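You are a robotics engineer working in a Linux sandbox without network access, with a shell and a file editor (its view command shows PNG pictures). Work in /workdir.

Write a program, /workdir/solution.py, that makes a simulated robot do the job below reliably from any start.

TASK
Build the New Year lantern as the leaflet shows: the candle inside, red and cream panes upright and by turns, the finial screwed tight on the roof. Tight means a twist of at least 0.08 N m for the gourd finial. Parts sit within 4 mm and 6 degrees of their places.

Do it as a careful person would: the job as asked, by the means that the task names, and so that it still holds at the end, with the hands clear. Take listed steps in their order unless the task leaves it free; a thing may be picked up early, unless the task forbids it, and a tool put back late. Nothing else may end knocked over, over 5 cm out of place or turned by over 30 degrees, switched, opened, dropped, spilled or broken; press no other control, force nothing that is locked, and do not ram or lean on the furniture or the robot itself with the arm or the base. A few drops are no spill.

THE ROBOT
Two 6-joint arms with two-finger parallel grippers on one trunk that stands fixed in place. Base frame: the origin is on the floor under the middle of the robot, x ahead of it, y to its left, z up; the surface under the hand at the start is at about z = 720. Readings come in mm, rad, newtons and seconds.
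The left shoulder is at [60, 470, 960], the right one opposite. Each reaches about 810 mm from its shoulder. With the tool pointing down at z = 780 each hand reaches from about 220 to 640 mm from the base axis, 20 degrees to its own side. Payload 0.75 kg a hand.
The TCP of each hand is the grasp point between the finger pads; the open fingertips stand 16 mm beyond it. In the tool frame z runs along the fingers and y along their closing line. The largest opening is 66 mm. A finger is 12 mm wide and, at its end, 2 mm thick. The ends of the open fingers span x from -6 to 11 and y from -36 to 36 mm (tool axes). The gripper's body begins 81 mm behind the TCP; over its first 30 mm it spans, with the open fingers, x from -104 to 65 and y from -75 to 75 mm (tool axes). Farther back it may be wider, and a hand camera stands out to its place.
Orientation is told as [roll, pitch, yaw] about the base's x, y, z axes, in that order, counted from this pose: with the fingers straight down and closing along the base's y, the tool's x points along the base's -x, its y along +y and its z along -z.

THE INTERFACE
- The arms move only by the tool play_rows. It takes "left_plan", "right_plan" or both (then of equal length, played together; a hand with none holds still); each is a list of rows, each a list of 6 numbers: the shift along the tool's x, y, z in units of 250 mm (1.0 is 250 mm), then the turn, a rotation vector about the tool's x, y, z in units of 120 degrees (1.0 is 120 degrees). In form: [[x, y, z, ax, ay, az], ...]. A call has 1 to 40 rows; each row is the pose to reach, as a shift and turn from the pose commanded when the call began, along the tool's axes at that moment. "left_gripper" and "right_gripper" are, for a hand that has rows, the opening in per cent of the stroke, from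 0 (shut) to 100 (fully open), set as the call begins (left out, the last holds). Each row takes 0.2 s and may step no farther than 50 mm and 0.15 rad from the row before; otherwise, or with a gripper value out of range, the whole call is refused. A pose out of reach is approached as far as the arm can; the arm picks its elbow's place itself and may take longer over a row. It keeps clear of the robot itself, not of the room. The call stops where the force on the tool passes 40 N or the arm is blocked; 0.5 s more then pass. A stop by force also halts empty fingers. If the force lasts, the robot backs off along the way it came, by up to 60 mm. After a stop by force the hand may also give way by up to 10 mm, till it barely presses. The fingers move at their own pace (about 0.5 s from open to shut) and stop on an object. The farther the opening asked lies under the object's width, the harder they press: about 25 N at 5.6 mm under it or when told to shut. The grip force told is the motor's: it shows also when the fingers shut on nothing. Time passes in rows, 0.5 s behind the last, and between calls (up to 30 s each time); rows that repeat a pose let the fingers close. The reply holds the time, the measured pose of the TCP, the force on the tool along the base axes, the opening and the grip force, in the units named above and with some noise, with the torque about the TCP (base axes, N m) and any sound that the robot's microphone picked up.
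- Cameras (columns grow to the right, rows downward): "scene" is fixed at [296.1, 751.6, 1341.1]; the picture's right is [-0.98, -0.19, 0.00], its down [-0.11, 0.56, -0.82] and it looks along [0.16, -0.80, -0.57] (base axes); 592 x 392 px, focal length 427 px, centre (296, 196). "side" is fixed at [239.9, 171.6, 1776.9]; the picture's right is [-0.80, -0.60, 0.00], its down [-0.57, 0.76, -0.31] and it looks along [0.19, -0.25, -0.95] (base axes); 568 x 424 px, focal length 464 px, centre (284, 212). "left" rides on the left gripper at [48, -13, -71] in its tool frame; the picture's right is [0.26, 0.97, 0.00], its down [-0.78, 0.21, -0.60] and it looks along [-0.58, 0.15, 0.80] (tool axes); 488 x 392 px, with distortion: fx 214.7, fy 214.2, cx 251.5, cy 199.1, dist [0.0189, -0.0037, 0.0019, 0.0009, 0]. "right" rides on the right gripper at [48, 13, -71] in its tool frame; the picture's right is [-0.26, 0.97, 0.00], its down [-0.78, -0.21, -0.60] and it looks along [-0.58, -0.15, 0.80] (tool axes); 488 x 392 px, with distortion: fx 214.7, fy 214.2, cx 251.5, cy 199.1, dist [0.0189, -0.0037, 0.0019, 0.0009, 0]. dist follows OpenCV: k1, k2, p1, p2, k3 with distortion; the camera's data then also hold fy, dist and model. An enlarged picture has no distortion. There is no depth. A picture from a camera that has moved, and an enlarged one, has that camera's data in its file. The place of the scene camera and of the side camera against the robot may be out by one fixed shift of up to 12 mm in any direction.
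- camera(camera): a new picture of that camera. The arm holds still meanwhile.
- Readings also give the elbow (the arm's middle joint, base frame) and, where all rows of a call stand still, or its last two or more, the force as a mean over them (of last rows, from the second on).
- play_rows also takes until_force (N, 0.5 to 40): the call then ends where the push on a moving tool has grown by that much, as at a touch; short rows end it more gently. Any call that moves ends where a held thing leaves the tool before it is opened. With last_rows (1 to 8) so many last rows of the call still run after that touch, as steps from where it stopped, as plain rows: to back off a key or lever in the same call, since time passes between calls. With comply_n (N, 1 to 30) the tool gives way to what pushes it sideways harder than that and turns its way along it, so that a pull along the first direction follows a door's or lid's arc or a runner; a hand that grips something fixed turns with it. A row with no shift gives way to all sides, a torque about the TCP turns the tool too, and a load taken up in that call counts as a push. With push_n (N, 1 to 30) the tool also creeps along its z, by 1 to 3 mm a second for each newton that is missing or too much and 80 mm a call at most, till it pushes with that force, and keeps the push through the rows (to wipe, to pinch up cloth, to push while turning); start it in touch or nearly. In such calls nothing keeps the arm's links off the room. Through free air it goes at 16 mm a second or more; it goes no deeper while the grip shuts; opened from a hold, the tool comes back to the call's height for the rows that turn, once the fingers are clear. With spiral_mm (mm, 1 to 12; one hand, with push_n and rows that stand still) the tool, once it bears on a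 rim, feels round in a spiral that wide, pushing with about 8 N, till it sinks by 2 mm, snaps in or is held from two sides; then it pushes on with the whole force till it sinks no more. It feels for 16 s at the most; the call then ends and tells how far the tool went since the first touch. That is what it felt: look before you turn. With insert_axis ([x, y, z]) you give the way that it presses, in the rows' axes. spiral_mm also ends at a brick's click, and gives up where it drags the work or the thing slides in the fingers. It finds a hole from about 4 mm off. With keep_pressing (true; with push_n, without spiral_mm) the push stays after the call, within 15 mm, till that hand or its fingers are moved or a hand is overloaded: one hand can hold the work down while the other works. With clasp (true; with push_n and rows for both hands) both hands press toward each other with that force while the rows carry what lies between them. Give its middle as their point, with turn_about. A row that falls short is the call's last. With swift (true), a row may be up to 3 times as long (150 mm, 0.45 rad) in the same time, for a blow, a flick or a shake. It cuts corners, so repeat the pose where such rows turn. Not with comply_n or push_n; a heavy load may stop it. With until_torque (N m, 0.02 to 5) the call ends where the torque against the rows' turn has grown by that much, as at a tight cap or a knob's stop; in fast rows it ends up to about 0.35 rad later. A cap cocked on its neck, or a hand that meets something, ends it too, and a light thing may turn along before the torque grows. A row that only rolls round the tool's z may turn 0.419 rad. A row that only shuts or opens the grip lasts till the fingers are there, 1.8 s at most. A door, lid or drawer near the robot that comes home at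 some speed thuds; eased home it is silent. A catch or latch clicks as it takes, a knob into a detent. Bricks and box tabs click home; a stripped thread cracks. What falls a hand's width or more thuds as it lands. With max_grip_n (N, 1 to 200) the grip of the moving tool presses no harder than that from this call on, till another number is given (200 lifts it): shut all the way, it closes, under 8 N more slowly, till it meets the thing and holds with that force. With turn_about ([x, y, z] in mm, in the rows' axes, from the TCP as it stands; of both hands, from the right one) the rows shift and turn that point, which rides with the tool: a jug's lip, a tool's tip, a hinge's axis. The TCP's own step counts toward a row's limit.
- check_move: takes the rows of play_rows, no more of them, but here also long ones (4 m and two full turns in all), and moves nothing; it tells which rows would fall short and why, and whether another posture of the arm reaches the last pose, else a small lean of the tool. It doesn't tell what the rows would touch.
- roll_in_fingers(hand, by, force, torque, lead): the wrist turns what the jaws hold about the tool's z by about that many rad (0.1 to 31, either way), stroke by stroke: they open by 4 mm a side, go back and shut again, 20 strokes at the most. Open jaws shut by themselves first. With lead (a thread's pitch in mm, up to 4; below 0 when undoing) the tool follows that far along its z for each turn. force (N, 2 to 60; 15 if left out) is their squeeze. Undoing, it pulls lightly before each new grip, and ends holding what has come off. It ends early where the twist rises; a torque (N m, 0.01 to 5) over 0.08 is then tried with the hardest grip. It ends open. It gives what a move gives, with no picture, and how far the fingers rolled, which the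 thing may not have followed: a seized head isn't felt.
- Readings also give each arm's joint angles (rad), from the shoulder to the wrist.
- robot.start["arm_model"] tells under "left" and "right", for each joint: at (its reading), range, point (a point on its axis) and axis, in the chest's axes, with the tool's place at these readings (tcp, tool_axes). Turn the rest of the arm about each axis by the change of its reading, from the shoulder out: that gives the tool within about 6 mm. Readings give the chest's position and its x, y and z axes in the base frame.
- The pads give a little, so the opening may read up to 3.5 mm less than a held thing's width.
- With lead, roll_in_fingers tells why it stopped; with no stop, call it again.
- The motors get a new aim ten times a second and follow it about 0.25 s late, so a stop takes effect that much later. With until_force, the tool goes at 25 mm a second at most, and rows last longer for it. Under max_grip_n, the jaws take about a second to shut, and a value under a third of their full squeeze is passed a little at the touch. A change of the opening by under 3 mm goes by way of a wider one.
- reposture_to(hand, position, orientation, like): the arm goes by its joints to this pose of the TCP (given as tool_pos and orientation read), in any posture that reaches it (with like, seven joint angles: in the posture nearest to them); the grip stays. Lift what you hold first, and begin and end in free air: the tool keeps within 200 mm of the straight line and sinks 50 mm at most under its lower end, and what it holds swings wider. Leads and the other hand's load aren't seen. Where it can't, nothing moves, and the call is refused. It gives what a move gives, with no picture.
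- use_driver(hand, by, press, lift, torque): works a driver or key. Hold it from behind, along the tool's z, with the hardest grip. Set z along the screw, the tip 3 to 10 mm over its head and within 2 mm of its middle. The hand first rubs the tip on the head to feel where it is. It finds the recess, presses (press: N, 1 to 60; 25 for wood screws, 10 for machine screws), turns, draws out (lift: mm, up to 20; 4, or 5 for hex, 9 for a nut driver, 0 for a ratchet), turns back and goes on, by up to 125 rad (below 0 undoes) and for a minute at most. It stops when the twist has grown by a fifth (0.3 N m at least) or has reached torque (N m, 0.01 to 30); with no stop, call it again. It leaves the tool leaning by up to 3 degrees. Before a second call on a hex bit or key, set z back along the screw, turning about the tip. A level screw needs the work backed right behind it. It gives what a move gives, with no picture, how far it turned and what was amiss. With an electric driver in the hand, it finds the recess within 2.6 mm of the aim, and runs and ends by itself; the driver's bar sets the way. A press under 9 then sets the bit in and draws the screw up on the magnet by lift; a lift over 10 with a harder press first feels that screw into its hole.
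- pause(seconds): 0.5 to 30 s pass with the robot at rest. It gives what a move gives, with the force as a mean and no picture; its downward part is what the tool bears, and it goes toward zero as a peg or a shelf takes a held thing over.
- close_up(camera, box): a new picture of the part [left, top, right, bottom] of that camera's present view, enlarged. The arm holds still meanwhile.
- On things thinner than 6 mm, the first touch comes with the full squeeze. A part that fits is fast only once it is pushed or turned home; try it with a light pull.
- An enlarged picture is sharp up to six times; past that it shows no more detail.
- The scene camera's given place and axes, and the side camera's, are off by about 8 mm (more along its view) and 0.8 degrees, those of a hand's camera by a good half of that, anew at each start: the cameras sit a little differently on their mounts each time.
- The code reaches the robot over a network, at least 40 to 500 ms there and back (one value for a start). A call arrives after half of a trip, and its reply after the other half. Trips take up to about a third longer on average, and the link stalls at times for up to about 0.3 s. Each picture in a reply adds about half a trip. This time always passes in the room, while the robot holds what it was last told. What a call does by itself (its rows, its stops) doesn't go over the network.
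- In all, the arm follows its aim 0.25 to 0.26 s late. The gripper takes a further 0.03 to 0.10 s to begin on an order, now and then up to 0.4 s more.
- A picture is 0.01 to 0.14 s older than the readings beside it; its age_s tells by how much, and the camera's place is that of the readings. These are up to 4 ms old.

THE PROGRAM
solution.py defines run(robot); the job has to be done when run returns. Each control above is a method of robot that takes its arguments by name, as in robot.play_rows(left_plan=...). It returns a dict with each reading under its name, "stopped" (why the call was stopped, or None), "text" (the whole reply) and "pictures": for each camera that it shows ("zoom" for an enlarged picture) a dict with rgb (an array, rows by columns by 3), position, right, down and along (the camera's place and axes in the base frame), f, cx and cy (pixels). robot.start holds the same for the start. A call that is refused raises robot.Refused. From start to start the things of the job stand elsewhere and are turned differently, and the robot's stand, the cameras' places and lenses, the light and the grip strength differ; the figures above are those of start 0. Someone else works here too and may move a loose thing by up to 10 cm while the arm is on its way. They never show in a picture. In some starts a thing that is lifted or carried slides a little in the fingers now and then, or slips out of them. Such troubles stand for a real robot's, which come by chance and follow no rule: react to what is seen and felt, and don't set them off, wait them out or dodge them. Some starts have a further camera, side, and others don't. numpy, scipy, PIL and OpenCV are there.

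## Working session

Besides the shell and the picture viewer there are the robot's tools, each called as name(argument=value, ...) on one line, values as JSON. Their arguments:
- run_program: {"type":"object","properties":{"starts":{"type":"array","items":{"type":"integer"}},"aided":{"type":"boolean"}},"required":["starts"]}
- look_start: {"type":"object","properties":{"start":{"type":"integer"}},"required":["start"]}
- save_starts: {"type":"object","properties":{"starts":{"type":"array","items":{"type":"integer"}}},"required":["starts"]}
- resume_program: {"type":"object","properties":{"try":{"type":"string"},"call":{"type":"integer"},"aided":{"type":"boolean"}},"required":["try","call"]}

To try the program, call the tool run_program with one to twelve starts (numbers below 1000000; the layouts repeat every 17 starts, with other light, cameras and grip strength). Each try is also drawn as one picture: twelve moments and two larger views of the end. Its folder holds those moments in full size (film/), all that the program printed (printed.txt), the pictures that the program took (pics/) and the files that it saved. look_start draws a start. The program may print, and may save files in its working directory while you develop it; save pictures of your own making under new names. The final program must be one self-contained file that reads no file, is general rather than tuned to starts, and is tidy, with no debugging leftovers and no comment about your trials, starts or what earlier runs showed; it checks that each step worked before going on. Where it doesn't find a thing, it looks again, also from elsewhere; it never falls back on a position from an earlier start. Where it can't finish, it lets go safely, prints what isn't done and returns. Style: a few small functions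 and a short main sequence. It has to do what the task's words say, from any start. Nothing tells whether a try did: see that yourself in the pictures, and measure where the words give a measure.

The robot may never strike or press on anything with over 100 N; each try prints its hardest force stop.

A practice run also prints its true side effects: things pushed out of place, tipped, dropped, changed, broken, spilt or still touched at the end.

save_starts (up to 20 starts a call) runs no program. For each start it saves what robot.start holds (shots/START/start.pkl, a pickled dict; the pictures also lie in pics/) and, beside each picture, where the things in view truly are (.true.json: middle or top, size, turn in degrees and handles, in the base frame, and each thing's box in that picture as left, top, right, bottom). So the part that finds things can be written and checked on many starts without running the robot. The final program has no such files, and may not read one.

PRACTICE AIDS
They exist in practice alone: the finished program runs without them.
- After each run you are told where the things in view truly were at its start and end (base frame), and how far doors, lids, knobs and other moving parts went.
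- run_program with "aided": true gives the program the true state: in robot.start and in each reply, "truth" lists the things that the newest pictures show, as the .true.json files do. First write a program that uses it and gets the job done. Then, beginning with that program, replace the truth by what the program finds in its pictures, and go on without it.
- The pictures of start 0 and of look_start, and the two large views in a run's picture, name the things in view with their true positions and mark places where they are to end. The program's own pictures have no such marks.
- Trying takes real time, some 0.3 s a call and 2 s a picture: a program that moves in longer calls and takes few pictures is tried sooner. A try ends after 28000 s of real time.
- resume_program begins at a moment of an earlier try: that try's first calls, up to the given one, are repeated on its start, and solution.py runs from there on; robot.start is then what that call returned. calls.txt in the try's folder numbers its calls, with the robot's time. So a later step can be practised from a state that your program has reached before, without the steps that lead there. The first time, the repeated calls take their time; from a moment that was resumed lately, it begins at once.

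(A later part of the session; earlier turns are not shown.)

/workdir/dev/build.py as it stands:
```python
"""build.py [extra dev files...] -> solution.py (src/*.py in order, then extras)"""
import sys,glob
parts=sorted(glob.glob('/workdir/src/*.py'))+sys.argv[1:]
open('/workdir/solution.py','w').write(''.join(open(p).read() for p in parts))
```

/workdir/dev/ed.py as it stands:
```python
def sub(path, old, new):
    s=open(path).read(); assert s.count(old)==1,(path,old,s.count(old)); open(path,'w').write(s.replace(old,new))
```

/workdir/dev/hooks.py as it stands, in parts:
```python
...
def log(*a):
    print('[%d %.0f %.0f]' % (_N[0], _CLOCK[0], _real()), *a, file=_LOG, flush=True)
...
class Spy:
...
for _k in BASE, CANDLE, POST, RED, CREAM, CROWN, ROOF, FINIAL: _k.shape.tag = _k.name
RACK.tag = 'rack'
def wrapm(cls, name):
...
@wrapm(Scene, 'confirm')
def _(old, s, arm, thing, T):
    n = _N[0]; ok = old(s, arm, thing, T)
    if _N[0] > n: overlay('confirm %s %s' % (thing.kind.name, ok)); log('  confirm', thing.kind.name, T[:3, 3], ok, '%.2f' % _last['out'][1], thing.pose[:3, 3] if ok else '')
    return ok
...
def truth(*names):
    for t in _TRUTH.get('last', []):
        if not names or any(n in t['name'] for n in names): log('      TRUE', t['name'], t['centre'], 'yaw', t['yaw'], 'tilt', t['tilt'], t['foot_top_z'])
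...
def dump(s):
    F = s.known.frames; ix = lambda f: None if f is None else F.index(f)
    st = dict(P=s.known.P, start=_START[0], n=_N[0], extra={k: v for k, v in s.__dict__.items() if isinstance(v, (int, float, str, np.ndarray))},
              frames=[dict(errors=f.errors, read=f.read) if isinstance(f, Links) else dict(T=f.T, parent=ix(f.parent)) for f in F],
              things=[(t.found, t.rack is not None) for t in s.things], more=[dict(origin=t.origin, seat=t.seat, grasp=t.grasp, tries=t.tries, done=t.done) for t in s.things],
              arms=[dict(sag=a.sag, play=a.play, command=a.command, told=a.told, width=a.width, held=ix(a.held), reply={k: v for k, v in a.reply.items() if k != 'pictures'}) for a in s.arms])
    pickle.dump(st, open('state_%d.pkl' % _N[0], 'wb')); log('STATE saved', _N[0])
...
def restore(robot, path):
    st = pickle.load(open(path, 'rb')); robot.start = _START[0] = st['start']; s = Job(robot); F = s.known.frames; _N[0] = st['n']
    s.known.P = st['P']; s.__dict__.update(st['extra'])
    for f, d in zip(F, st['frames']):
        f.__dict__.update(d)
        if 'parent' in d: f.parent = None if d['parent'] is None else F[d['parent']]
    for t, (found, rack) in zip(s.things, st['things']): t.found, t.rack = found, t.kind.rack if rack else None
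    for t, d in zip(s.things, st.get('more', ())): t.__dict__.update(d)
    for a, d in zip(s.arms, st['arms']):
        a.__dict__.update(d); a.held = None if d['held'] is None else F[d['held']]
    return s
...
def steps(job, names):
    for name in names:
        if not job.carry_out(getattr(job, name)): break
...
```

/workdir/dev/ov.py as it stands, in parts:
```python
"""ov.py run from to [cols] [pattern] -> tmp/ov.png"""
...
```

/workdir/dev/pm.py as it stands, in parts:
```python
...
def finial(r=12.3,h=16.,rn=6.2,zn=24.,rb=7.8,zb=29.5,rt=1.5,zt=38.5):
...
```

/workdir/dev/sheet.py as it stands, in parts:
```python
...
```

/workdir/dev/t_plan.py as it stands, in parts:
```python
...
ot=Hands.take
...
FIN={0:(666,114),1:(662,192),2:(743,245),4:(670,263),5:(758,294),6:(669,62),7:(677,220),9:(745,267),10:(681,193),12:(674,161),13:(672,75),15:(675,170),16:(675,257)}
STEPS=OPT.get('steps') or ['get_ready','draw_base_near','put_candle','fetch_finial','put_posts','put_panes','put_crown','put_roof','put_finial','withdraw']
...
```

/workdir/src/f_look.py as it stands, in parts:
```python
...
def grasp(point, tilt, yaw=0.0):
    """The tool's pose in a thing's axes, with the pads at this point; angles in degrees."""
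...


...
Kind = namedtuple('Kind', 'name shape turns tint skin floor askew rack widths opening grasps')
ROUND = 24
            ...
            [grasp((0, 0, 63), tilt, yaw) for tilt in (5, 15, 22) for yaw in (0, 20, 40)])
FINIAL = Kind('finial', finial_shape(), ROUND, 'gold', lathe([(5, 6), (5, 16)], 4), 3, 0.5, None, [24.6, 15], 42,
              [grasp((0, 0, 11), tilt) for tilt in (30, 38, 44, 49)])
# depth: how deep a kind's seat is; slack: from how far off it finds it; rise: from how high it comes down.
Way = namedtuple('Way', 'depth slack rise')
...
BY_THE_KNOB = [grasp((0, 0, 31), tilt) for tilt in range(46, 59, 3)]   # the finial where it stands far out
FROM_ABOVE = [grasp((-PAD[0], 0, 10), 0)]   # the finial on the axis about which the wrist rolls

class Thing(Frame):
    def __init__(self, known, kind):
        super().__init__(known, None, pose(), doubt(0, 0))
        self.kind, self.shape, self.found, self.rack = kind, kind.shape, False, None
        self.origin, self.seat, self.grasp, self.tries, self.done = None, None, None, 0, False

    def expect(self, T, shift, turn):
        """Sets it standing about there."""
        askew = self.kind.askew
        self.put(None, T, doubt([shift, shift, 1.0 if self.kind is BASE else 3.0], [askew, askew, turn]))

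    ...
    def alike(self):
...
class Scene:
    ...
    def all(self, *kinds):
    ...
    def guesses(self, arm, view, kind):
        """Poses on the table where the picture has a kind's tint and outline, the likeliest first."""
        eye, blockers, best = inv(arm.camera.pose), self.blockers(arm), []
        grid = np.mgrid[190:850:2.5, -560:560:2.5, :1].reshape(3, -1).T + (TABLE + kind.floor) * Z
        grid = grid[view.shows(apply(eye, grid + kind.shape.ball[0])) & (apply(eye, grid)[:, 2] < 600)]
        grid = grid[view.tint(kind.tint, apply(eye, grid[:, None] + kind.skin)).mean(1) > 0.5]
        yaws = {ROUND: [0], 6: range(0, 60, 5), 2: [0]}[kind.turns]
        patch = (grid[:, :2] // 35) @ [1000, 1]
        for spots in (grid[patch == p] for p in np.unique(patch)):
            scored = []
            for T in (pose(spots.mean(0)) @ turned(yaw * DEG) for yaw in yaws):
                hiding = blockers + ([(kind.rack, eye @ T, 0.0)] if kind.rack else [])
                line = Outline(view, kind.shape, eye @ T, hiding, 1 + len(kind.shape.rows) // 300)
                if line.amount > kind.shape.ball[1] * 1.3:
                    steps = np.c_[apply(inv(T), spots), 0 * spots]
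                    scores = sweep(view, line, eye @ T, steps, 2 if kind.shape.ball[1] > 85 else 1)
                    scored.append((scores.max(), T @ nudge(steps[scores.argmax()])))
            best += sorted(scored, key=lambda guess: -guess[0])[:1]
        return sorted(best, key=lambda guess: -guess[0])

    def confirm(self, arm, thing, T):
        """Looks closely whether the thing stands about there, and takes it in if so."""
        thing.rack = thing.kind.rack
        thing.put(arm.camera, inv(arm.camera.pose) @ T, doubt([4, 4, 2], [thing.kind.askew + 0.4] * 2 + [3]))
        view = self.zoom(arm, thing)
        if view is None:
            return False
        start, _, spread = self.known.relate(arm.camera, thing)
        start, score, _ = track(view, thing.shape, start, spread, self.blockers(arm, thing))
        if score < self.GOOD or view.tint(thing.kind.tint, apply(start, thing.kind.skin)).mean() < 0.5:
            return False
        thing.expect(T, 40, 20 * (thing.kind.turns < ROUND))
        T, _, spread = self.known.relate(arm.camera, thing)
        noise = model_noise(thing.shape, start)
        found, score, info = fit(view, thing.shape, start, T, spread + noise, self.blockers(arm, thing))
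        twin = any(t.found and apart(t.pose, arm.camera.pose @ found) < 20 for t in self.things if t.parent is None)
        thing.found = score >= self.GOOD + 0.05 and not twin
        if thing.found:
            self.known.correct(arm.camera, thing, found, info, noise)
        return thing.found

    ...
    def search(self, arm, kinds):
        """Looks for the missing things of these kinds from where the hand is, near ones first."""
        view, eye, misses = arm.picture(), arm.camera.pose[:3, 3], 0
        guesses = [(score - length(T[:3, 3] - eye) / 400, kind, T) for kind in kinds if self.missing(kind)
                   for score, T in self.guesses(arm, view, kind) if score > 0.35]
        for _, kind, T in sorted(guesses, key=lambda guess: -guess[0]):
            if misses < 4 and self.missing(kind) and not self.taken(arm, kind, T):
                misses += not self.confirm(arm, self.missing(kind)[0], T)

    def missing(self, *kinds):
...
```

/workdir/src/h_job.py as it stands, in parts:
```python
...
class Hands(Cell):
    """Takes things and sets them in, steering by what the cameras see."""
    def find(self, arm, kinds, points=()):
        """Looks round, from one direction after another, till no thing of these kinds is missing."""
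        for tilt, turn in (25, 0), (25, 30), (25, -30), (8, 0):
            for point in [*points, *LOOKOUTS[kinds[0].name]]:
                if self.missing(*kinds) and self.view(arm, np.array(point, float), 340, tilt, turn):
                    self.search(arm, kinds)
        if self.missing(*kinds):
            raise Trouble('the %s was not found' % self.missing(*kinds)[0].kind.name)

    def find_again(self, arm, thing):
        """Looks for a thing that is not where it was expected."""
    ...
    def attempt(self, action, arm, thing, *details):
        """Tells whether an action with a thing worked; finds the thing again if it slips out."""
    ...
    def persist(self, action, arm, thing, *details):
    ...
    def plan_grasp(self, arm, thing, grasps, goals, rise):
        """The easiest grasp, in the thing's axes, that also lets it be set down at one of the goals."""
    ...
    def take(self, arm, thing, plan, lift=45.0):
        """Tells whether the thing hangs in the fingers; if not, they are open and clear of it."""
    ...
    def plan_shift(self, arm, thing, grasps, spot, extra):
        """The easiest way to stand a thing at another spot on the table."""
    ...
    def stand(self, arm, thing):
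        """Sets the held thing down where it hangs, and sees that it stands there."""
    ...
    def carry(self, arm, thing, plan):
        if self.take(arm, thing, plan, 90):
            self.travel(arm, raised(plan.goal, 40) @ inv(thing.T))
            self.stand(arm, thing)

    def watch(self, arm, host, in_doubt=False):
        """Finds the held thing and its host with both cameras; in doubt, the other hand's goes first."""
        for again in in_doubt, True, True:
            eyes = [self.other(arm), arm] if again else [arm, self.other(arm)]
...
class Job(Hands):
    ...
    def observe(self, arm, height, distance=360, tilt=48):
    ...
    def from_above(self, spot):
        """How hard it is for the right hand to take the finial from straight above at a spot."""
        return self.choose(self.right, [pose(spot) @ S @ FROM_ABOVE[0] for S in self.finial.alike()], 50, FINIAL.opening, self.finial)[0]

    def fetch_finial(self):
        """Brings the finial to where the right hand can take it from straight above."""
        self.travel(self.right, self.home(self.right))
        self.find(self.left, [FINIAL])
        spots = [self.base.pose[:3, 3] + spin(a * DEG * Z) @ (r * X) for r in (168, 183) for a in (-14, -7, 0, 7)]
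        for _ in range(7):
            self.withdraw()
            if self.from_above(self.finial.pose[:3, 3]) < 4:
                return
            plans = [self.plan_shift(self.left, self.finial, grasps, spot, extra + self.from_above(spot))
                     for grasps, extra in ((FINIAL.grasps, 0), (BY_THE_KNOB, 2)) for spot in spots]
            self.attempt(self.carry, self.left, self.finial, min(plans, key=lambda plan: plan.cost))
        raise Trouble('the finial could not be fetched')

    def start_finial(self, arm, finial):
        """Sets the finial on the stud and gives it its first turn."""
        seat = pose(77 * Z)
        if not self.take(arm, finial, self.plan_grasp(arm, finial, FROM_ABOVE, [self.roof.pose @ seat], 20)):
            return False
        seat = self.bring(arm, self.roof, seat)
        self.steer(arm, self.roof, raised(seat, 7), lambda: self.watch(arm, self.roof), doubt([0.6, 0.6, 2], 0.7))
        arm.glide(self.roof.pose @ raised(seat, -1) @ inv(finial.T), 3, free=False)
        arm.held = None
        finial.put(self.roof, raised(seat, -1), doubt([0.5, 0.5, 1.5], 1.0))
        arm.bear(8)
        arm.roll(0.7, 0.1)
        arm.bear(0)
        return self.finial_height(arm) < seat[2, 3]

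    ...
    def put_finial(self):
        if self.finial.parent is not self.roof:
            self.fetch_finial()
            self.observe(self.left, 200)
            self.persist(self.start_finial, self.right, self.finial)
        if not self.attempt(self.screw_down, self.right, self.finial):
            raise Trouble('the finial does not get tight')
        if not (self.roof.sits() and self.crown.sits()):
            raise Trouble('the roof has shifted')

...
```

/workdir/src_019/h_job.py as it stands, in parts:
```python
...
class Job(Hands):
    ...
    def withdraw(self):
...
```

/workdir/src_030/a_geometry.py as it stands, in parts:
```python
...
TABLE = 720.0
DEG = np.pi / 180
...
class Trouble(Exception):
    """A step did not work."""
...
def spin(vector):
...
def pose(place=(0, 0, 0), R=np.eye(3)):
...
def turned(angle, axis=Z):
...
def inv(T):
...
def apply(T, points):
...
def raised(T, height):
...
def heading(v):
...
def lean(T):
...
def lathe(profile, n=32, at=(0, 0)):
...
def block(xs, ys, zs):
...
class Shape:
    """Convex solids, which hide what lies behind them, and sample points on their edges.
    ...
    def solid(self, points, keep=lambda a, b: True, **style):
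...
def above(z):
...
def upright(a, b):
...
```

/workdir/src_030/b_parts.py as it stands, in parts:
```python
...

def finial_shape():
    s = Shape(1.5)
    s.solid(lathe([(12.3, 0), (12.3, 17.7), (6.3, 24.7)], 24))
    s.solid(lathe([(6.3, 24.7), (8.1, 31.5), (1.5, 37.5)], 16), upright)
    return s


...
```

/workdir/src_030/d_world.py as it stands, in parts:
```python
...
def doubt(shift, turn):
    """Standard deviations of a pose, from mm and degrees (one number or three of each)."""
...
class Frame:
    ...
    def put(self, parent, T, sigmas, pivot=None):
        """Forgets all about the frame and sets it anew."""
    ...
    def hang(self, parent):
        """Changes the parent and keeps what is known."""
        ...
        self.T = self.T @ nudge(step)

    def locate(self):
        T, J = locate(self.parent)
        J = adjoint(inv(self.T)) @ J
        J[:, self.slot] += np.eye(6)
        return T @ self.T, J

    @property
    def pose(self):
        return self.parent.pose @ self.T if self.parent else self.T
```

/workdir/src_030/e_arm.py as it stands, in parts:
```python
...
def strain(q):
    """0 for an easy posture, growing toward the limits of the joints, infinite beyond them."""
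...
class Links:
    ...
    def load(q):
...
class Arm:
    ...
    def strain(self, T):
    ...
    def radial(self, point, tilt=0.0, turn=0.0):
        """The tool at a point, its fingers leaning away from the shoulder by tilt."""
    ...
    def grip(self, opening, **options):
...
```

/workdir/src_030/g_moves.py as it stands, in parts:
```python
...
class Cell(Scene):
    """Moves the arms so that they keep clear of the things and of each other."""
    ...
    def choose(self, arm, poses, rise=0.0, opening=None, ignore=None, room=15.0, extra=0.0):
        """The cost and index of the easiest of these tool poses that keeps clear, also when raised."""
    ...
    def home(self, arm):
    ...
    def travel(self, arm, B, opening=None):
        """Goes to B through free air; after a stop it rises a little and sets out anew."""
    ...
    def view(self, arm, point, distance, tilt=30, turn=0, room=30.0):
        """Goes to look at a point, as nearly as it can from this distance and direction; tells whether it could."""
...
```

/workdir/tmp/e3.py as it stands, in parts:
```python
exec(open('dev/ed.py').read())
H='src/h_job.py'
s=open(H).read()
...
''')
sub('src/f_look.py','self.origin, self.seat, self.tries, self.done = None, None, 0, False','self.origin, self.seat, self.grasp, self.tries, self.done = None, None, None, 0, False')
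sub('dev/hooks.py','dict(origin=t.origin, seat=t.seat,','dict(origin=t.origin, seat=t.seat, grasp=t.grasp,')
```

```bash
cd /workdir; sed -n 30,70p dev/t_plan.py; for r in runs/028_* runs/030_*; do echo $r $(grep -A1 "TAKE finial" $r/log.txt | grep -v "^--" | sed 's/^\[[^]]*\]//' | sed 's/ q \[[^]]*\]//; s/\] \[.*/]/; s/TAKE finial16//' | tr -s ' ' | head -4 | tr '\n' ' '); done | cut -c1-220
```

```text
    arm.want=t.kind.widths[0]-1
    if plan.cost<np.inf:
        WORST[t.kind.name]=max(WORST.get(t.kind.name,0),plan.cost); G=plan.grasp
        if V or plan.cost>3 or t.kind in (BASE,FINIAL): print('   grasp',arm.side,t.kind.name,t.pose[:2,3].round(),'->',plan.goal[:2,3].round(),'cost %.2f'%plan.cost,'tilt %.0f z %.0f'%(180-lean(G)/DEG,apply(G,PAD)[2]),'q',arm.joints(t.pose@G),arm.joints(plan.goal@G),'gap %.0f %.0f'%(s.gaps(arm,t.pose@G,t.kind.opening,t).min(),s.gaps(arm,plan.goal@G,t.kind.opening,t).min()))
    return ot(s,arm,t,plan,*a,**k)
Hands.take=take
otr=Cell.travel
def tr(s,arm,B,*a,**k):
    t=time.time(); r=ROWS[0]; otr(s,arm,B,*a,**k)
    if arm.held: WORST['near '+arm.held.kind.name]=min(WORST.get('near '+arm.held.kind.name,99),s.gaps(arm,B,loaded=True)[-6:-4].min())
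    if V or time.time()-t>6: print('      travel',arm.side,B[:3,3].round(),'rows',ROWS[0]-r,'q',arm.links.read,'cpu %.1f'%(time.time()-t))
Cell.travel=tr
FIN={0:(666,114),1:(662,192),2:(743,245),4:(670,263),5:(758,294),6:(669,62),7:(677,220),9:(745,267),10:(681,193),12:(674,161),13:(672,75),15:(675,170),16:(675,257)}
STEPS=OPT.get('steps') or ['get_ready','draw_base_near','put_candle','fetch_finial','put_posts','put_panes','put_crown','put_roof','put_finial','withdraw']
for n in [int(a) for a in sys.argv[1:] if a.isdigit()]:
    class R: start=pickle.load(open(f'/workdir/shots/{n}/start.pkl','rb')); Refused=KeyError
    J=Job(R); tt=truth(n); ROWS[0]=0; t0=time.time(); WORST.clear()
    for t in J.things:
        if t.kind is FINIAL:
            y0=np.mean([x['centre'][1] for x in truth(n) if 'post' in x['name']])-315; t.expect(pose((*OPT.get('fin',FIN.get(n,(680,y0+220))),722)),1,1); continue
        m=next(x for x in tt if all(w in x['name'] for w in t.kind.name.split())); tt.remove(m)
        if t.kind is BASE and 'base' in OPT: m['centre'][:2]=OPT['base']
        t.expect(pose((*m['centre'][:2],m['centre'][2]-m['size'][2]/2))@turned((m['yaw']+90*('pane' in m['name']))*DEG),1,1)
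    try:
        for step in STEPS:
            if V: print(step)
            getattr(J,step)()
        print(n,'ok rows',ROWS[0],'cpu %.0f'%(time.time()-t0),{k:round(float(v),1) for k,v in WORST.items()})
    except Trouble as e: print(n,'TROUBLE',step,e)
runs/028_start17 at [666.11 114.88 721.6 ] cost 3.84 plan l tilt 46 z 31 goal [456.19 -94.44 720. ] at [457.25 -94.77 722.69] cost 1.13 plan r tilt 0 z 10 goal [290.73 -72.4 954.24]
runs/028_start18 at [662.1 191.35 721.77] cost 2.21 plan l tilt 38 z 11 goal [459.82 -69.93 720. ] at [459.56 -70.12 722.24] cost 1.60 plan r tilt 0 z 10 goal [291.97 -68.07 953.48]
runs/028_start19 at [744.73 243.87 722.69] cost 5.14 plan l tilt 49 z 31 goal [458.07 -96.14 720. ] at [456.76 -96.24 721.79] cost 1.26 plan r tilt 0 z 10 goal [290.73 -75.29 953.8 ]
runs/028_start20 at [749.34 305.83 721.77] cost 4.32 plan l tilt 46 z 31 goal [456.23 -95.48 720. ] at [454.07 -96.61 722.65] cost 1.15 plan r tilt 0 z 10 goal [290.03 -73.44 953.98]
runs/028_start22 at [756.35 294.48 721.29] cost 5.97 plan l tilt 46 z 31 goal [457.85 -93.46 720. ] at [456.73 -94.97 721.31] cost 1.11 plan r tilt 0 z 10 goal [289.81 -72.28 954.08]
runs/028_start23 at [671.21 61.02 722.97] cost 7.14 plan l tilt 49 z 31 goal [458.21 -95.34 720. ] at [607.41 -16.93 723.25] cost 6.64 plan l tilt 49 z 31 goal [458.21 -95.34 720. ]
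runs/028_start24 at [675.28 219.49 724.16] cost 1.72 plan l tilt 38 z 11 goal [457.92 -74.45 720. ] at [458.18 -72.48 721.38] cost 1.60 plan r tilt 0 z 10 goal [290.81 -73.16 954.01]
runs/028_start25 at [676.22 262.49 724.4 ] cost 1.49 plan l tilt 30 z 11 goal [457.56 -49.67 720. ] at [457.99 -49.91 722.23] cost 2.24 plan r tilt 0 z 10 goal [289.87 -68.28 954.2 ]
runs/028_start27 at [682.42 191.68 722.09] cost 2.11 plan l tilt 38 z 11 goal [461.11 -69.93 720. ]
runs/028_start29 at [674.21 160.21 724.55] cost 2.41 plan l tilt 38 z 11 goal [459.37 -74.44 720. ] at [460.42 -74.21 722.54] cost 1.46 plan r tilt 0 z 10 goal [291.25 -72.01 954.43]
runs/028_start31 at [670.38 168.68 724.4 ] cost 2.42 plan l tilt 38 z 11 goal [459.83 -73.87 720. ] at [458.41 -74.96 721.9 ] cost 1.54 plan r tilt 0 z 10 goal [292.58 -72.87 953.82]
runs/028_start33 at [675.98 256.64 724.24] cost 1.78 plan l tilt 30 z 11 goal [458.3 -53.45 720. ] at [457.63 -51.96 721.74] cost 2.40 plan r tilt 0 z 10 goal [292.5 -73.79 953.88]
runs/030_start34 at [666.01 115.34 721.85] cost 3.96 plan l tilt 46 z 31 goal [454.71 -93.08 720. ] at [606.46 100.11 722.31] cost 1.41 plan l tilt 30 z 11 goal [454.71 -52.13 720. ]
runs/030_start35 at [662.66 191.91 721.81] cost 2.04 plan l tilt 38 z 11 goal [459.99 -71.39 720. ] at [460.51 -70.41 722.49] cost 1.58 plan r tilt 0 z 10 goal [291.85 -69.49 954.21]
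runs/030_start36 at [743.19 243.42 722.38] cost 5.38 plan l tilt 49 z 31 goal [457.82 -96.2 720. ] at [456.3 -96.17 721.62] cost 1.29 plan r tilt 0 z 10 goal [290.68 -75.36 953.68]
runs/030_start37 at [748.59 305.51 721.83] cost 4.34 plan l tilt 46 z 31 goal [456.48 -94.91 720. ] at [457.96 -96.37 722.4 ] cost 1.15 plan r tilt 0 z 10 goal [290.38 -73.62 953.86]
runs/030_start38 at [671.43 263.36 724.55] cost 1.69 plan l tilt 30 z 11 goal [457.47 -49.72 720. ] at [458.97 -49.82 721.74] cost 2.50 plan r tilt 0 z 10 goal [290.69 -69.76 954.05]
runs/030_start39 at [755.8 293.24 721.32] cost 5.82 plan l tilt 46 z 31 goal [457.08 -94.84 720. ] at [461.48 -95.4 721.21] cost 1.03 plan r tilt 0 z 10 goal [290.88 -72.92 954.62]
runs/030_start40 at [670.9 61.22 723.42] cost 7.39 plan l tilt 52 z 31 goal [457.26 -95.42 720. ] at [456.7 -96.33 722.19] cost 1.13 plan r tilt 0 z 10 goal [291.16 -74.47 953.64]
runs/030_start41 at [675.68 218.57 723.68] cost 1.69 plan l tilt 38 z 11 goal [458.56 -74.47 720. ] at [458.31 -72.89 721.31] cost 1.59 plan r tilt 0 z 10 goal [290.77 -72.45 954.02]
runs/030_start42 at [676.27 263.02 724.56] cost 1.21 plan l tilt 30 z 11 goal [457.15 -50.6 720. ] at [457.59 -49.09 722.79] cost 2.06 plan r tilt 0 z 10 goal [288.96 -69.17 954.36]
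runs/030_start43 at [744.16 266.42 722.77] cost 5.31 plan l tilt 46 z 31 goal [459.61 -95.65 720. ] at [460.06 -93.76 721.89] cost 1.11 plan r tilt 0 z 10 goal [294.81 -74.96 954.08]
runs/030_start44 at [682.52 191.8 721.62] cost 2.26 plan l tilt 38 z 11 goal [460.09 -70.36 720. ] at [458.9 -68.02 721.5 ] cost 1.72 plan r tilt 0 z 10 goal [290.57 -68.09 953.89]
runs/030_start45 at [744.02 261.22 721.8 ] cost 5.13 plan l tilt 46 z 31 goal [456.12 -94.64 720. ] at [456.79 -95.16 722.31] cost 1.12 plan r tilt 0 z 10 goal [289.5 -72.91 954.29]
```

```bash
cd /workdir; python3 dev/ov.py 028_start23 88-91,103,104,106,107,110 3 0.85
```

```text
(no output)
```

View /workdir/tmp/ov.png

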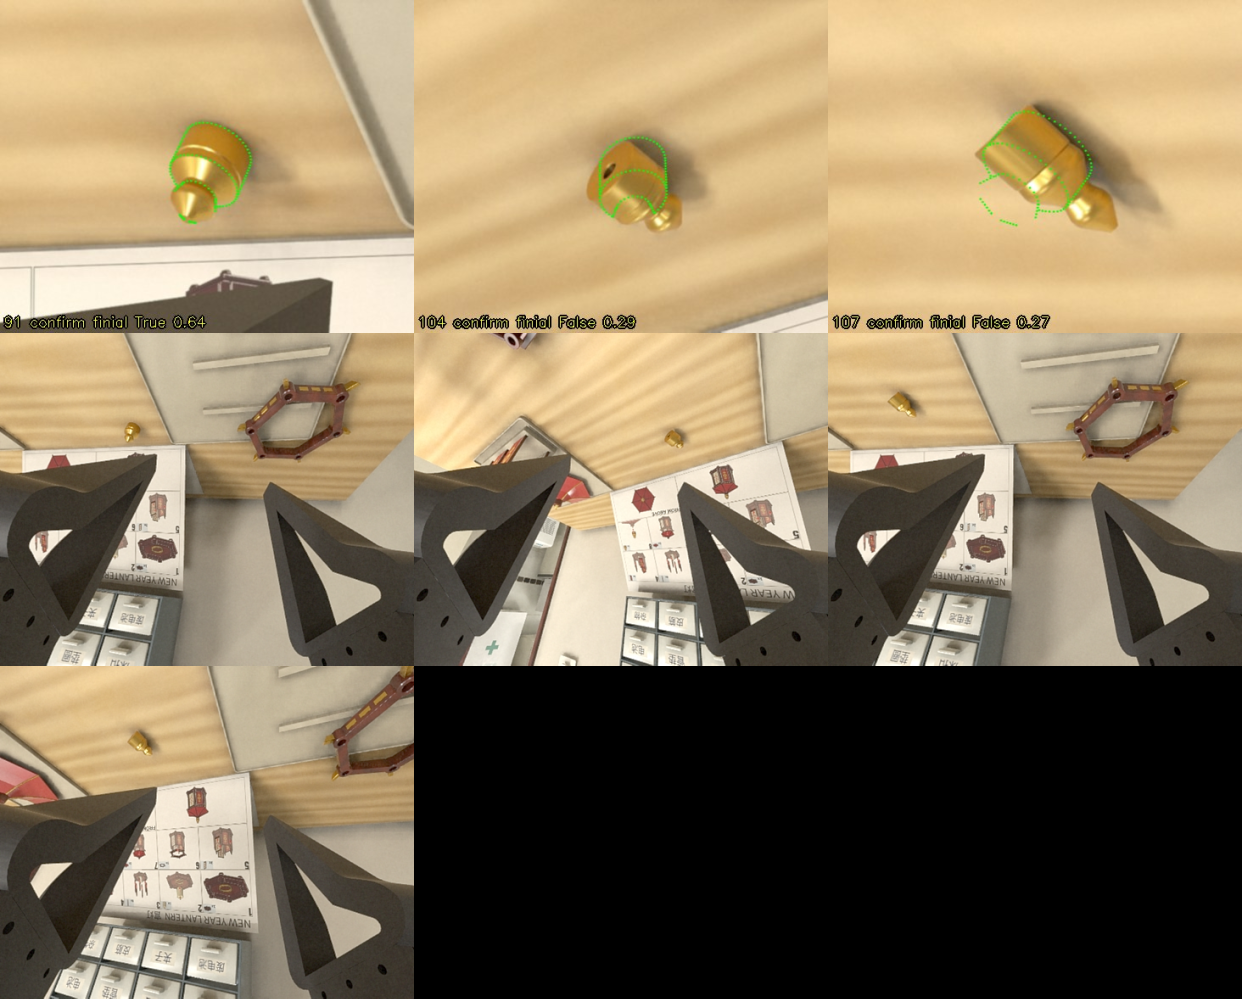

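```bash
cd /workdir; cat > tmp/e4.py <<'EOF'
exec(open('dev/ed.py').read())
H='src/h_job.py'; F='src/f_look.py'
sub('src/b_parts.py','''def finial_shape():
    s = Shape(1.5)
    s.solid(lathe([(12.3, 0), (12.3, 17.7), (6.3, 24.7)], 24))
    s.solid(lathe([(6.3, 24.7), (8.1, 31.5), (1.5, 37.5)], 16), upright)
    return s
''','''def finial_shape(T):
    s = Shape(1.5)
    s.solid(apply(T, lathe([(12.3, 0), (12.3, 17.7), (6.3, 24.7)], 24)))
    s.solid(apply(T, lathe([(6.3, 24.7), (8.1, 31.5), (1.5, 37.5)], 16)), lambda *ends: upright(*apply(inv(T), ends)))
    return s
''')
sub(F,"FINIAL = Kind('finial', finial_shape(), ","FINIAL = Kind('finial', finial_shape(pose()), ")
sub(F,'''# depth: how deep a kind's seat is;''','''LYING = pose((-10, 0, 12.3)) @ turned(np.pi / 2, Y)   # the finial over a spot on which it lies on its side
FALLEN = Kind('finial', finial_shape(LYING), 1, 'gold', block([-4, 4], [-4, 4], [8, 16]), 1, 1, None, [24.6], 42,
              [grasp((0, 0, 13), tilt, way + yaw) for tilt in (0, 25, 38, 49) for way in (0, 180) for yaw in (0, 15, -15)])
# depth: how deep a kind's seat is;''')
sub(F,'''FROM_ABOVE = [''','''TO_STAND_UP = [grasp((0, 0, 13), 50, 180), grasp((0, 0, 13), -40)]   # the fallen finial, from the side of its knob
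FROM_ABOVE = [''')
sub(F,'''        self.kind, self.shape, self.found, self.rack = kind, kind.shape, False, None
''','''        self.kind, self.found, self.rack = kind, False, None
''')
sub(F,'''    def expect(self, T, shift, turn):''','''    @property
    def shape(self):
        return self.kind.shape

    def expect(self, T, shift, turn):''')
sub(F,"yaws = {ROUND: [0], 6: range(0, 60, 5), 2: [0]}[kind.turns]","yaws = {ROUND: [0], 6: range(0, 60, 5), 2: [0], 1: range(0, 360, 15)}[kind.turns]")
sub(F,'''    def confirm(self, arm, thing, T):
        """Looks closely whether the thing stands about there, and takes it in if so."""
        thing.rack = thing.kind.rack
''','''    def confirm(self, arm, kind, T):
        """Looks closely whether a missing thing of this kind stands about there, and takes it in if so."""
        thing = self.missing(kind)[0]
        thing.kind, thing.rack = kind, kind.rack
''')
sub(F,"self.confirm(arm, self.missing(kind)[0], T)","self.confirm(arm, kind, T)")
sub(H,'''                if self.missing(*kinds) and self.view(arm, np.array(point, float), 340, tilt, turn):
                    self.search(arm, kinds)
''','''                if self.missing(*kinds) and self.view(arm, np.array(point, float), 340, tilt, turn):
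                    for sought in [[FINIAL], [FALLEN]] if kinds[0].name == 'finial' else [kinds]:
                        self.search(arm, sought)
''')
sub(F,'''        """Looks for the missing things of these kinds from where the hand is, near ones first."""
        view,''','''        """Looks for the missing things of these kinds from where the hand is, near ones first."""
        if not self.missing(*kinds):
            return
        view,''')
sub(H,'''            self.travel(arm, raised(plan.goal, 40) @ inv(thing.T))
            self.stand(arm, thing)
''','''            self.travel(arm, raised(plan.goal, 40) @ inv(thing.T))
            if thing.kind is FALLEN and lean(plan.goal @ LYING) < DEG:
                thing.kind = FINIAL
                thing.put(arm.hand, thing.T @ LYING, doubt(1.0, 2.0))
            self.stand(arm, thing)
''')
s=open(H).read()
a=s.index('    def fetch_finial(self):'); b=s.index('        seat = pose(77 * Z)')
s=s[:a]+'''    def plan_fetch(self, spots):
        plans = [self.plan_shift(arm, self.finial, grasps, spot, extra + self.from_above(spot))
                 for arm, grasps, extra in ((self.left, FINIAL.grasps, 0), (self.left, BY_THE_KNOB, 2), (self.right, FINIAL.grasps, 1))
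                 for spot in spots]
        return min(plans, key=lambda plan: plan.cost)

    def plan_rescue(self, spots):
        """A way to stand the fallen finial up at a spot or, failing that, to lay it there the better for that."""
        places = [pose((*spot[:2], TABLE)) @ turned(yaw * DEG) for spot in spots for yaw in range(0, 360, 15)]
        handy = [T for T in places if min(arm.strain(T @ G) for arm in self.arms for G in TO_STAND_UP) < 1]
        for grasps, goals in (TO_STAND_UP, [T @ inv(LYING) for T in places]), (FALLEN.grasps, handy), (FALLEN.grasps, places):
            plan = min((self.plan_grasp(arm, self.finial, grasps, goals, 40) for arm in self.arms), key=lambda plan: plan.cost)
            if plan.cost < np.inf:
                break
        return plan

    def fetch_finial(self):
        """Brings the finial to where the right hand can take it from straight above."""
        self.travel(self.right, self.home(self.right))
        self.find(self.left, [FINIAL])
        spots = [self.base.pose[:3, 3] + spin(a * DEG * Z) @ (r * X) for r in (168, 183) for a in (-14, -7, 0, 7)]
        for _ in range(10):
            self.withdraw()
            if self.finial.kind is FINIAL and self.from_above(self.finial.pose[:3, 3]) < 4:
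                return
            plan = self.plan_fetch(spots) if self.finial.kind is FINIAL else self.plan_rescue(spots)
            self.attempt(self.carry, plan.arm, self.finial, plan)
        raise Trouble('the finial could not be fetched')

    def start_finial(self, arm, finial):
        """Sets the finial on the stud and gives it its first turn."""
        self.fetch_finial()
        self.observe(self.left, 200)
'''+s[b:]
open(H,'w').write(s)
sub(H,'''            self.fetch_finial()
            self.observe(self.left, 200)
            self.persist(self.start_finial''','''            self.persist(self.start_finial''')
sub(H,"self.choose(self.right, [pose(spot) @ S @ FROM_ABOVE[0] for S in self.finial.alike()]","self.choose(self.right, [pose(spot) @ S @ FROM_ABOVE[0] for S in self.finial.alike()]")
sub('dev/hooks.py','''def _(old, s, arm, thing, T):
    n = _N[0]; ok = old(s, arm, thing, T)''','''def _(old, s, arm, kind, T):
    thing = s.missing(kind)[0]; n = _N[0]; ok = old(s, arm, kind, T)''')
sub('dev/hooks.py',"thing.pose[:3, 3] if ok else '')","thing.pose[:3, 3] if ok else '', 'FALLEN %.0f' % (heading(thing.pose[:, 0]) / DEG) if kind is FALLEN else '')")
sub('dev/hooks.py',"RACK.tag = 'rack'","RACK.tag = 'rack'; FALLEN.shape.tag = 'fallen'")
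sub('dev/hooks.py',"things=[(t.found, t.rack is not None) for t in s.things],","things=[(t.found, t.rack is not None) for t in s.things], fallen=s.finial.kind is FALLEN,")
sub('dev/hooks.py',"    for t, d in zip(s.things, st.get('more', ())): t.__dict__.update(d)\n","    for t, d in zip(s.things, st.get('more', ())): t.__dict__.update(d)\n    if st.get('fallen'): s.finial.kind = FALLEN\n")
EOF
python3 tmp/e4.py
cat > dev/t_fall.py <<'EOF'
"""offline: can a fallen finial be rescued? t_fall.py layout built(0/1)"""
import sys; n,built=int(sys.argv[1]),int(sys.argv[2]); pts=eval(sys.argv[3]); sys.argv=['x']
exec(open('/workdir/dev/t_plan.py').read())
Hands.take=lambda s,arm,t,plan,*a,**k:(setattr(arm,'want',t.kind.widths[0]-1),LOG.append('%s%.0f/%.1f'%(arm.side[0],180-lean(plan.grasp)/DEG,plan.cost) if plan.cost<np.inf else 'inf'),ot(s,arm,t,plan,*a,**k))[2]
Cell.travel=otr
LOG=[]
class R: start=pickle.load(open(f'/workdir/shots/{n}/start.pkl','rb')); Refused=KeyError
J=Job(R); tt=truth(n)
for t in J.things:
    if t.kind is FINIAL: t.expect(pose((*FIN[n],722)),1,1); continue
    m=next(x for x in tt if all(w in x['name'] for w in t.kind.name.split())); tt.remove(m)
    t.expect(pose((*m['centre'][:2],m['centre'][2]-m['size'][2]/2))@turned((m['yaw']+90*('pane' in m['name']))*DEG),1,1)
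for step in STEPS[:8 if built else 3]: getattr(J,step)()
J.withdraw(); q=[a.links.read.copy() for a in J.arms]
for p in pts:
    for yaw in range(0,360,45):
        for a,qq in zip(J.arms,q): a.links.read=qq.copy(); a.held=None
        J.finial.kind=FALLEN; J.finial.expect(pose((*p,720))@turned(yaw*DEG),1,1); J.finial.found=True; LOG.clear(); t0=time.time()
        try: J.fetch_finial(); r='ok'
        except Trouble as e: r=str(e)
        print(p,yaw,r,LOG,'cpu %.0f'%(time.time()-t0),flush=True)
EOF
(timeout 550 python3 dev/t_fall.py 6 0 "[(607,-15),(540,40),(470,-40)]" > tmp/f0.txt 2>&1 &); timeout 550 python3 dev/t_fall.py 6 1 "[(400,-150),(330,90),(480,-60)]" > tmp/f1.txt 2>&1; sleep 5; cat tmp/f0.txt tmp/f1.txt | cut -c1-170
```

```text
(607, -15) 0 the finial is out of reach ['inf'] cpu 0
(607, -15) 45 ok ['r49/5.4', 'l40/1.7'] cpu 2
(607, -15) 90 the finial is out of reach ['inf'] cpu 0
(607, -15) 135 the finial is out of reach ['inf'] cpu 0
(607, -15) 180 the finial is out of reach ['inf'] cpu 0
(607, -15) 225 ok ['r50/5.5'] cpu 1
(607, -15) 270 the finial is out of reach ['inf'] cpu 0
(607, -15) 315 the finial is out of reach ['inf'] cpu 0
(540, 40) 0 ok ['l38/1.5', 'r40/2.0'] cpu 2
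(540, 40) 45 ok ['r38/3.9', 'l40/1.7'] cpu 2
(540, 40) 90 ok ['l40/3.1'] cpu 1
(540, 40) 135 ok ['l25/1.5', 'l40/1.8'] cpu 2
(540, 40) 180 ok ['l40/1.7'] cpu 1
(540, 40) 225 ok ['r38/3.9', 'r40/1.6'] cpu 2
(540, 40) 270 ok ['l38/2.0', 'r40/1.6'] cpu 2
(540, 40) 315 ok ['l25/1.3', 'r40/2.0'] cpu 2
(470, -40) 0 ok ['r25/0.7', 'l40/1.9'] cpu 2
(470, -40) 45 ok ['r25/0.4', 'l40/1.9'] cpu 2
(470, -40) 90 ok ['l40/2.1'] cpu 1
(470, -40) 135 ok ['l38/1.5', 'l40/1.7'] cpu 2
(470, -40) 180 the finial could not be fetched ['r25/0.4', 'r25/0.3', 'r25/0.3', 'r25/0.3', 'r25/0.3', 'r25/0.3', 'r25/0.3', 'r25/0.3', 'r25/0.3', 'r25/0.3'] cpu 6
(470, -40) 225 the finial could not be fetched ['r25/0.3', 'r25/0.3', 'r25/0.3', 'r25/0.3', 'r25/0.3', 'r25/0.3', 'r25/0.3', 'r25/0.3', 'r25/0.3', 'r25/0.3'] cpu 6
(470, -40) 270 ok ['r40/1.6'] cpu 1
(470, -40) 315 ok ['l38/1.5', 'r40/1.6'] cpu 2
(400, -150) 0 ok ['r40/4.8'] cpu 4
(400, -150) 45 the finial is out of reach ['inf'] cpu 0
(400, -150) 90 the finial could not be fetched ['r25/2.4', 'r0/0.6', 'r0/0.6', 'r0/0.6', 'r0/0.6', 'r0/0.6', 'r0/0.6', 'r0/0.6', 'r0/0.6', 'r0/0.6'] cpu 38
(400, -150) 135 the finial could not be fetched ['r0/1.9', 'r0/0.6', 'r0/0.6', 'r0/0.6', 'r0/0.6', 'r0/0.6', 'r0/0.6', 'r0/0.6', 'r0/0.6', 'r0/0.6'] cpu 32
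(400, -150) 180 the finial could not be fetched ['r0/1.7', 'r0/0.6', 'r0/0.6', 'r0/0.6', 'r0/0.6', 'r0/0.6', 'r0/0.6', 'r0/0.6', 'r0/0.6', 'r0/0.6'] cpu 33
(400, -150) 225 the finial is out of reach ['inf'] cpu 0
(400, -150) 270 ok ['r25/2.1', 'r40/1.1'] cpu 5
(400, -150) 315 ok ['r40/0.9'] cpu 1
(330, 90) 0 ok ['l40/2.0'] cpu 5
(330, 90) 45 ok ['l40/1.2'] cpu 5
(330, 90) 90 ok ['l38/3.3', 'l40/2.7'] cpu 5
(330, 90) 135 ok ['l25/5.3', 'l40/2.3'] cpu 5
(330, 90) 180 ok ['l38/2.5', 'r40/1.9'] cpu 4
(330, 90) 225 ok ['l38/2.5', 'r40/1.1'] cpu 4
(330, 90) 270 ok ['l38/3.3', 'r40/1.9'] cpu 6
(330, 90) 315 ok ['l25/5.3', 'r40/1.1'] cpu 4
(480, -60) 0 the finial could not be fetched ['r25/2.3', 'r0/0.6', 'r0/0.6', 'r0/0.6', 'r0/0.6', 'r0/0.6', 'r0/0.6', 'r0/0.6', 'r0/0.6', 'r0/0.6'] cpu 34
(480, -60) 45 ok ['r25/2.0', 'l40/3.2'] cpu 6
(480, -60) 90 ok ['l40/4.7'] cpu 5
(480, -60) 135 the finial could not be fetched ['r25/2.1', 'r0/0.6', 'r0/0.6', 'r0/0.6', 'r0/0.6', 'r0/0.6', 'r0/0.6', 'r0/0.6', 'r0/0.6', 'r0/0.6'] cpu 38
(480, -60) 180 ok ['r25/2.0', 'r40/1.1'] cpu 5
(480, -60) 225 ok ['r25/1.7', 'r40/1.1'] cpu 5
(480, -60) 270 ok ['r40/1.9'] cpu 4
(480, -60) 315 ok ['r25/2.1', 'r40/1.0'] cpu 4
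```

```bash
cd /workdir; cat > tmp/e5.py <<'EOF'
exec(open('dev/ed.py').read())
H='src/h_job.py'; F='src/f_look.py'
sub(F,'''None, [24.6], 42,
              [grasp((0, 0, 13), tilt, way + yaw) for tilt in (0, 25, 38, 49) for way in (0, 180) for yaw in (0, 15, -15)])''','''None, [24.6, 37.5], 50,
              [grasp((0, 0, 13), tilt, way) for tilt in (0, 25, 38, 49) for way in (0, 180)])''')
sub(F,'''FROM_ABOVE = [''','''ANYHOW = [grasp((8.7 * (way % 180 > 0), 0, 13), tilt, way + yaw)   # the fallen finial, also askew or by its ends
          for tilt in (25, 38, 49) for way in range(0, 360, 90) for yaw in (0, 15, -15)]
FROM_ABOVE = [''')
sub(H,'''        handy = [T for T in places if min(arm.strain(T @ G) for arm in self.arms for G in TO_STAND_UP) < 1]
        for grasps, goals in (TO_STAND_UP, [T @ inv(LYING) for T in places]), (FALLEN.grasps, handy), (FALLEN.grasps, places):
''','''        handy = [T for T in places for arm in self.arms
                 if self.choose(arm, [T @ G for G in TO_STAND_UP], 50, FALLEN.opening, self.finial)[0] < 1.5]
        for grasps, goals in (TO_STAND_UP, [T @ inv(LYING) for T in places]), (FALLEN.grasps, handy), (ANYHOW, places):
''')
sub(H,"self.plan_rescue(spots)\n            self.attempt","self.plan_rescue(spots[4:])\n            self.attempt")
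EOF
python3 tmp/e5.py
(timeout 550 python3 dev/t_fall.py 6 0 "[(607,-15),(660,120),(470,-40)]" > tmp/f0.txt 2>&1 &); timeout 550 python3 dev/t_fall.py 6 1 "[(400,-150),(480,-60),(230,-210)]" > tmp/f1.txt 2>&1; sleep 5; cat tmp/f0.txt tmp/f1.txt | cut -c1-130
```

```text
(607, -15) 0 the finial is out of reach ['inf'] cpu 1
(607, -15) 45 ok ['r49/5.4', 'l40/1.7'] cpu 2
(607, -15) 90 the finial is out of reach ['inf'] cpu 1
(607, -15) 135 ok ['r49/5.3', 'l40/3.1'] cpu 3
(607, -15) 180 the finial is out of reach ['inf'] cpu 1
(607, -15) 225 ok ['r50/5.5'] cpu 1
(607, -15) 270 ok ['r49/6.1', 'r25/0.7', 'l40/1.7'] cpu 4
(607, -15) 315 ok ['r49/5.3', 'r25/0.5', 'l40/1.7'] cpu 4
(660, 120) 0 ok ['l38/3.8', 'r40/3.7'] cpu 2
(660, 120) 45 ok ['l38/3.3', 'r25/0.5', 'l40/1.7'] cpu 3
(660, 120) 90 ok ['l38/3.2', 'r25/0.7', 'l40/1.7'] cpu 3
(660, 120) 135 ok ['l40/3.3'] cpu 1
(660, 120) 180 ok ['l38/3.8', 'l40/2.1'] cpu 3
(660, 120) 225 ok ['l38/2.7', 'r25/0.6', 'r40/1.8'] cpu 4
(660, 120) 270 ok ['l38/4.6', 'r25/0.4', 'r40/1.8'] cpu 3
(660, 120) 315 ok ['l38/3.8', 'r40/1.6'] cpu 2
(470, -40) 0 ok ['r25/0.7', 'l40/1.7'] cpu 2
(470, -40) 45 ok ['r25/0.4', 'l40/1.7'] cpu 2
(470, -40) 90 ok ['l40/2.1'] cpu 1
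(470, -40) 135 ok ['l38/1.6', 'l40/1.7'] cpu 2
(470, -40) 180 ok ['r25/0.6', 'r40/1.8'] cpu 2
(470, -40) 225 ok ['r25/0.3', 'r40/1.8'] cpu 2
(470, -40) 270 ok ['r40/1.6'] cpu 1
(470, -40) 315 ok ['l38/1.6', 'r40/1.6'] cpu 2
(400, -150) 0 ok ['r40/4.8'] cpu 5
(400, -150) 45 ok ['r38/2.5', 'r0/6.1', 'r40/1.0'] cpu 9
(400, -150) 90 ok ['r25/2.8', 'l40/3.1'] cpu 6
(400, -150) 135 ok ['r38/2.6', 'l40/3.1'] cpu 7
(400, -150) 180 ok ['r0/2.5', 'r40/1.1'] cpu 5
(400, -150) 225 ok ['r38/2.7', 'r0/2.9', 'r40/1.1'] cpu 9
(400, -150) 270 ok ['r25/2.1', 'r40/1.1'] cpu 6
(400, -150) 315 ok ['r40/0.9'] cpu 3
(480, -60) 0 ok ['r25/2.7', 'l40/3.1'] cpu 5
(480, -60) 45 ok ['r25/2.3', 'l40/3.1'] cpu 5
(480, -60) 90 ok ['l40/5.4'] cpu 2
(480, -60) 135 ok ['r0/4.7', 'r40/1.1'] cpu 5
(480, -60) 180 ok ['r25/2.0', 'r40/1.1'] cpu 6
(480, -60) 225 ok ['r25/1.7', 'r40/1.1'] cpu 5
(480, -60) 270 ok ['r40/1.9'] cpu 5
(480, -60) 315 ok ['r0/4.9', 'r40/1.0'] cpu 4
(230, -210) 0 the finial is out of reach ['inf'] cpu 1
(230, -210) 45 ok ['r38/2.8', 'r0/6.2', 'r40/1.0'] cpu 10
(230, -210) 90 the finial is out of reach ['inf'] cpu 2
(230, -210) 135 ok ['r38/2.8', 'l40/3.1'] cpu 8
(230, -210) 180 the finial is out of reach ['inf'] cpu 1
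(230, -210) 225 ok ['r38/3.1', 'r0/2.9', 'r40/1.1'] cpu 9
(230, -210) 270 the finial is out of reach ['inf'] cpu 1
(230, -210) 315 ok ['r40/1.4'] cpu 6
```

```bash
cd /workdir; cat > dev/x_fall.py <<'EOF'
STATE='/workdir/runs/028_start23/state_101.pkl'
def recover(self):
    arm = self.left; arm.held = None; self.finial.hang(None); self.find_again(arm, self.finial); self.fetch_finial()
    print('recovered', _N[0], self.finial.pose[:3, 3])
SPOTS = [(470, -40, 0), (500, 40, 30), (450, -110, -40), (420, 40, 10)]
def topple(self):
    arm, finial = self.right, self.finial; x, y, turn = SPOTS.pop(0)
    self.withdraw()
    assert any(self.take(arm, finial, self.plan_grasp(arm, finial, FROM_ABOVE, [finial.pose], 20)) for _ in range(3))
    self.travel(arm, arm.radial(np.array([x, y, 775.]), 58 * DEG, turn * DEG))
    arm.held = None; finial.hang(None); arm.grip(50); log('DROPPED', finial.pose[:3, 3])
    self.find_again(arm, finial); print('dropped', finial.pose[:3, 3], finial.kind is FALLEN, _N[0])
    self.fetch_finial(); print('recovered', _N[0], self.finial.pose[:3, 3])
Job.recover, Job.topple = recover, topple
def run(robot):
    job = restore(Spy(robot), STATE)
    steps(job, ['recover', 'topple', 'topple', 'topple', 'topple', 'withdraw'])
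EOF
python3 dev/build.py dev/hooks.py dev/x_fall.py
```

```text
(no output)
```

resume_program(try="028_start23", call=101, aided=true)

```text
start 23: the program ran to its end; ended at 839 s after 252 calls; force stops 0; side effects: none; picture: runs/031_start23/film.png
truly, at the start (base frame, mm): lantern base middle [535.0, -50.0, 739.0], turned -90.0 degrees; lantern post middle [450.0, 365.0, 798.0], turned -90.0 degrees; lantern post middle [450.0, 325.0, 798.0], turned -90.0 degrees; lantern post middle [450.0, 285.0, 798.0], turned -90.0 degrees; lantern post middle [450.0, 245.0, 798.0], turned -90.0 degrees; lantern post middle [450.0, 205.0, 798.0], turned -90.0 degrees; lantern post middle [450.0, 165.0, 798.0], turned -90.0 degrees; lantern crown middle [674.0, 359.0, 739.0], turned -101.0 degrees; battery candle middle [520.0, 170.0, 761.0], turned -90.0 degrees; red lantern pane middle [442.0, -283.0, 787.0], turned -90.0 degrees; cream lantern pane middle [442.0, -447.0, 787.0], turned -90.0 degrees; red lantern pane middle [442.0, -365.0, 787.0], turned -90.0 degrees; cream lantern pane middle [495.0, -283.0, 787.0], turned -90.0 degrees; red lantern pane middle [501.0, -447.0, 787.0], turned -90.0 degrees; cream lantern pane middle [495.0, -365.0, 787.0], turned -90.0 degrees; lantern roof middle [616.0, -365.0, 765.0], turned -90.0 degrees
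truly, at the end (base frame, mm): lantern base middle [289.0, -71.0, 739.0], turned -29.0 degrees; lantern post middle [450.0, 365.0, 798.0], turned -90.0 degrees; lantern post middle [450.0, 325.0, 798.0], turned -90.0 degrees; lantern post middle [450.0, 285.0, 798.0], turned -90.0 degrees; lantern post middle [450.0, 245.0, 798.0], turned -90.0 degrees; lantern post middle [450.0, 205.0, 798.0], turned -90.0 degrees; lantern post middle [450.0, 165.0, 798.0], turned -90.0 degrees; lantern crown middle [674.0, 359.0, 739.0], turned -101.0 degrees; battery candle middle [290.0, -71.0, 776.0], turned -59.0 degrees; red lantern pane middle [442.0, -283.0, 787.0], turned -90.0 degrees; cream lantern pane middle [442.0, -447.0, 787.0], turned -90.0 degrees; red lantern pane middle [442.0, -365.0, 787.0], turned -90.0 degrees; cream lantern pane middle [495.0, -283.0, 787.0], turned -90.0 degrees; red lantern pane middle [501.0, -447.0, 787.0], turned -90.0 degrees; cream lantern pane middle [495.0, -365.0, 787.0], turned -90.0 degrees; lantern roof middle [616.0, -365.0, 765.0], turned -90.0 degrees
FIND AGAIN finial16 101
recovered 143 [475.51 -75.42 721.77]
FIND AGAIN finial16 156
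dropped [477.59 -49.1  721.41] True 161
recovered 202 [470.95 -52.39 721.1 ]
FIND AGAIN finial16 215
dropped [506.56  34.66 721.6 ] True 221
recovered 242 [472.23 -50.7  721.24]
FIND AGAIN finial16 254
dropped [438.36 -53.8  722.  ] True 259
recovered 297 [470.6  -51.32 721.38]
FIND AGAIN finial16 310
dropped [362.46  67.7  720.36] True 316
recovered 351 [471.77 -51.76 721.58]
```

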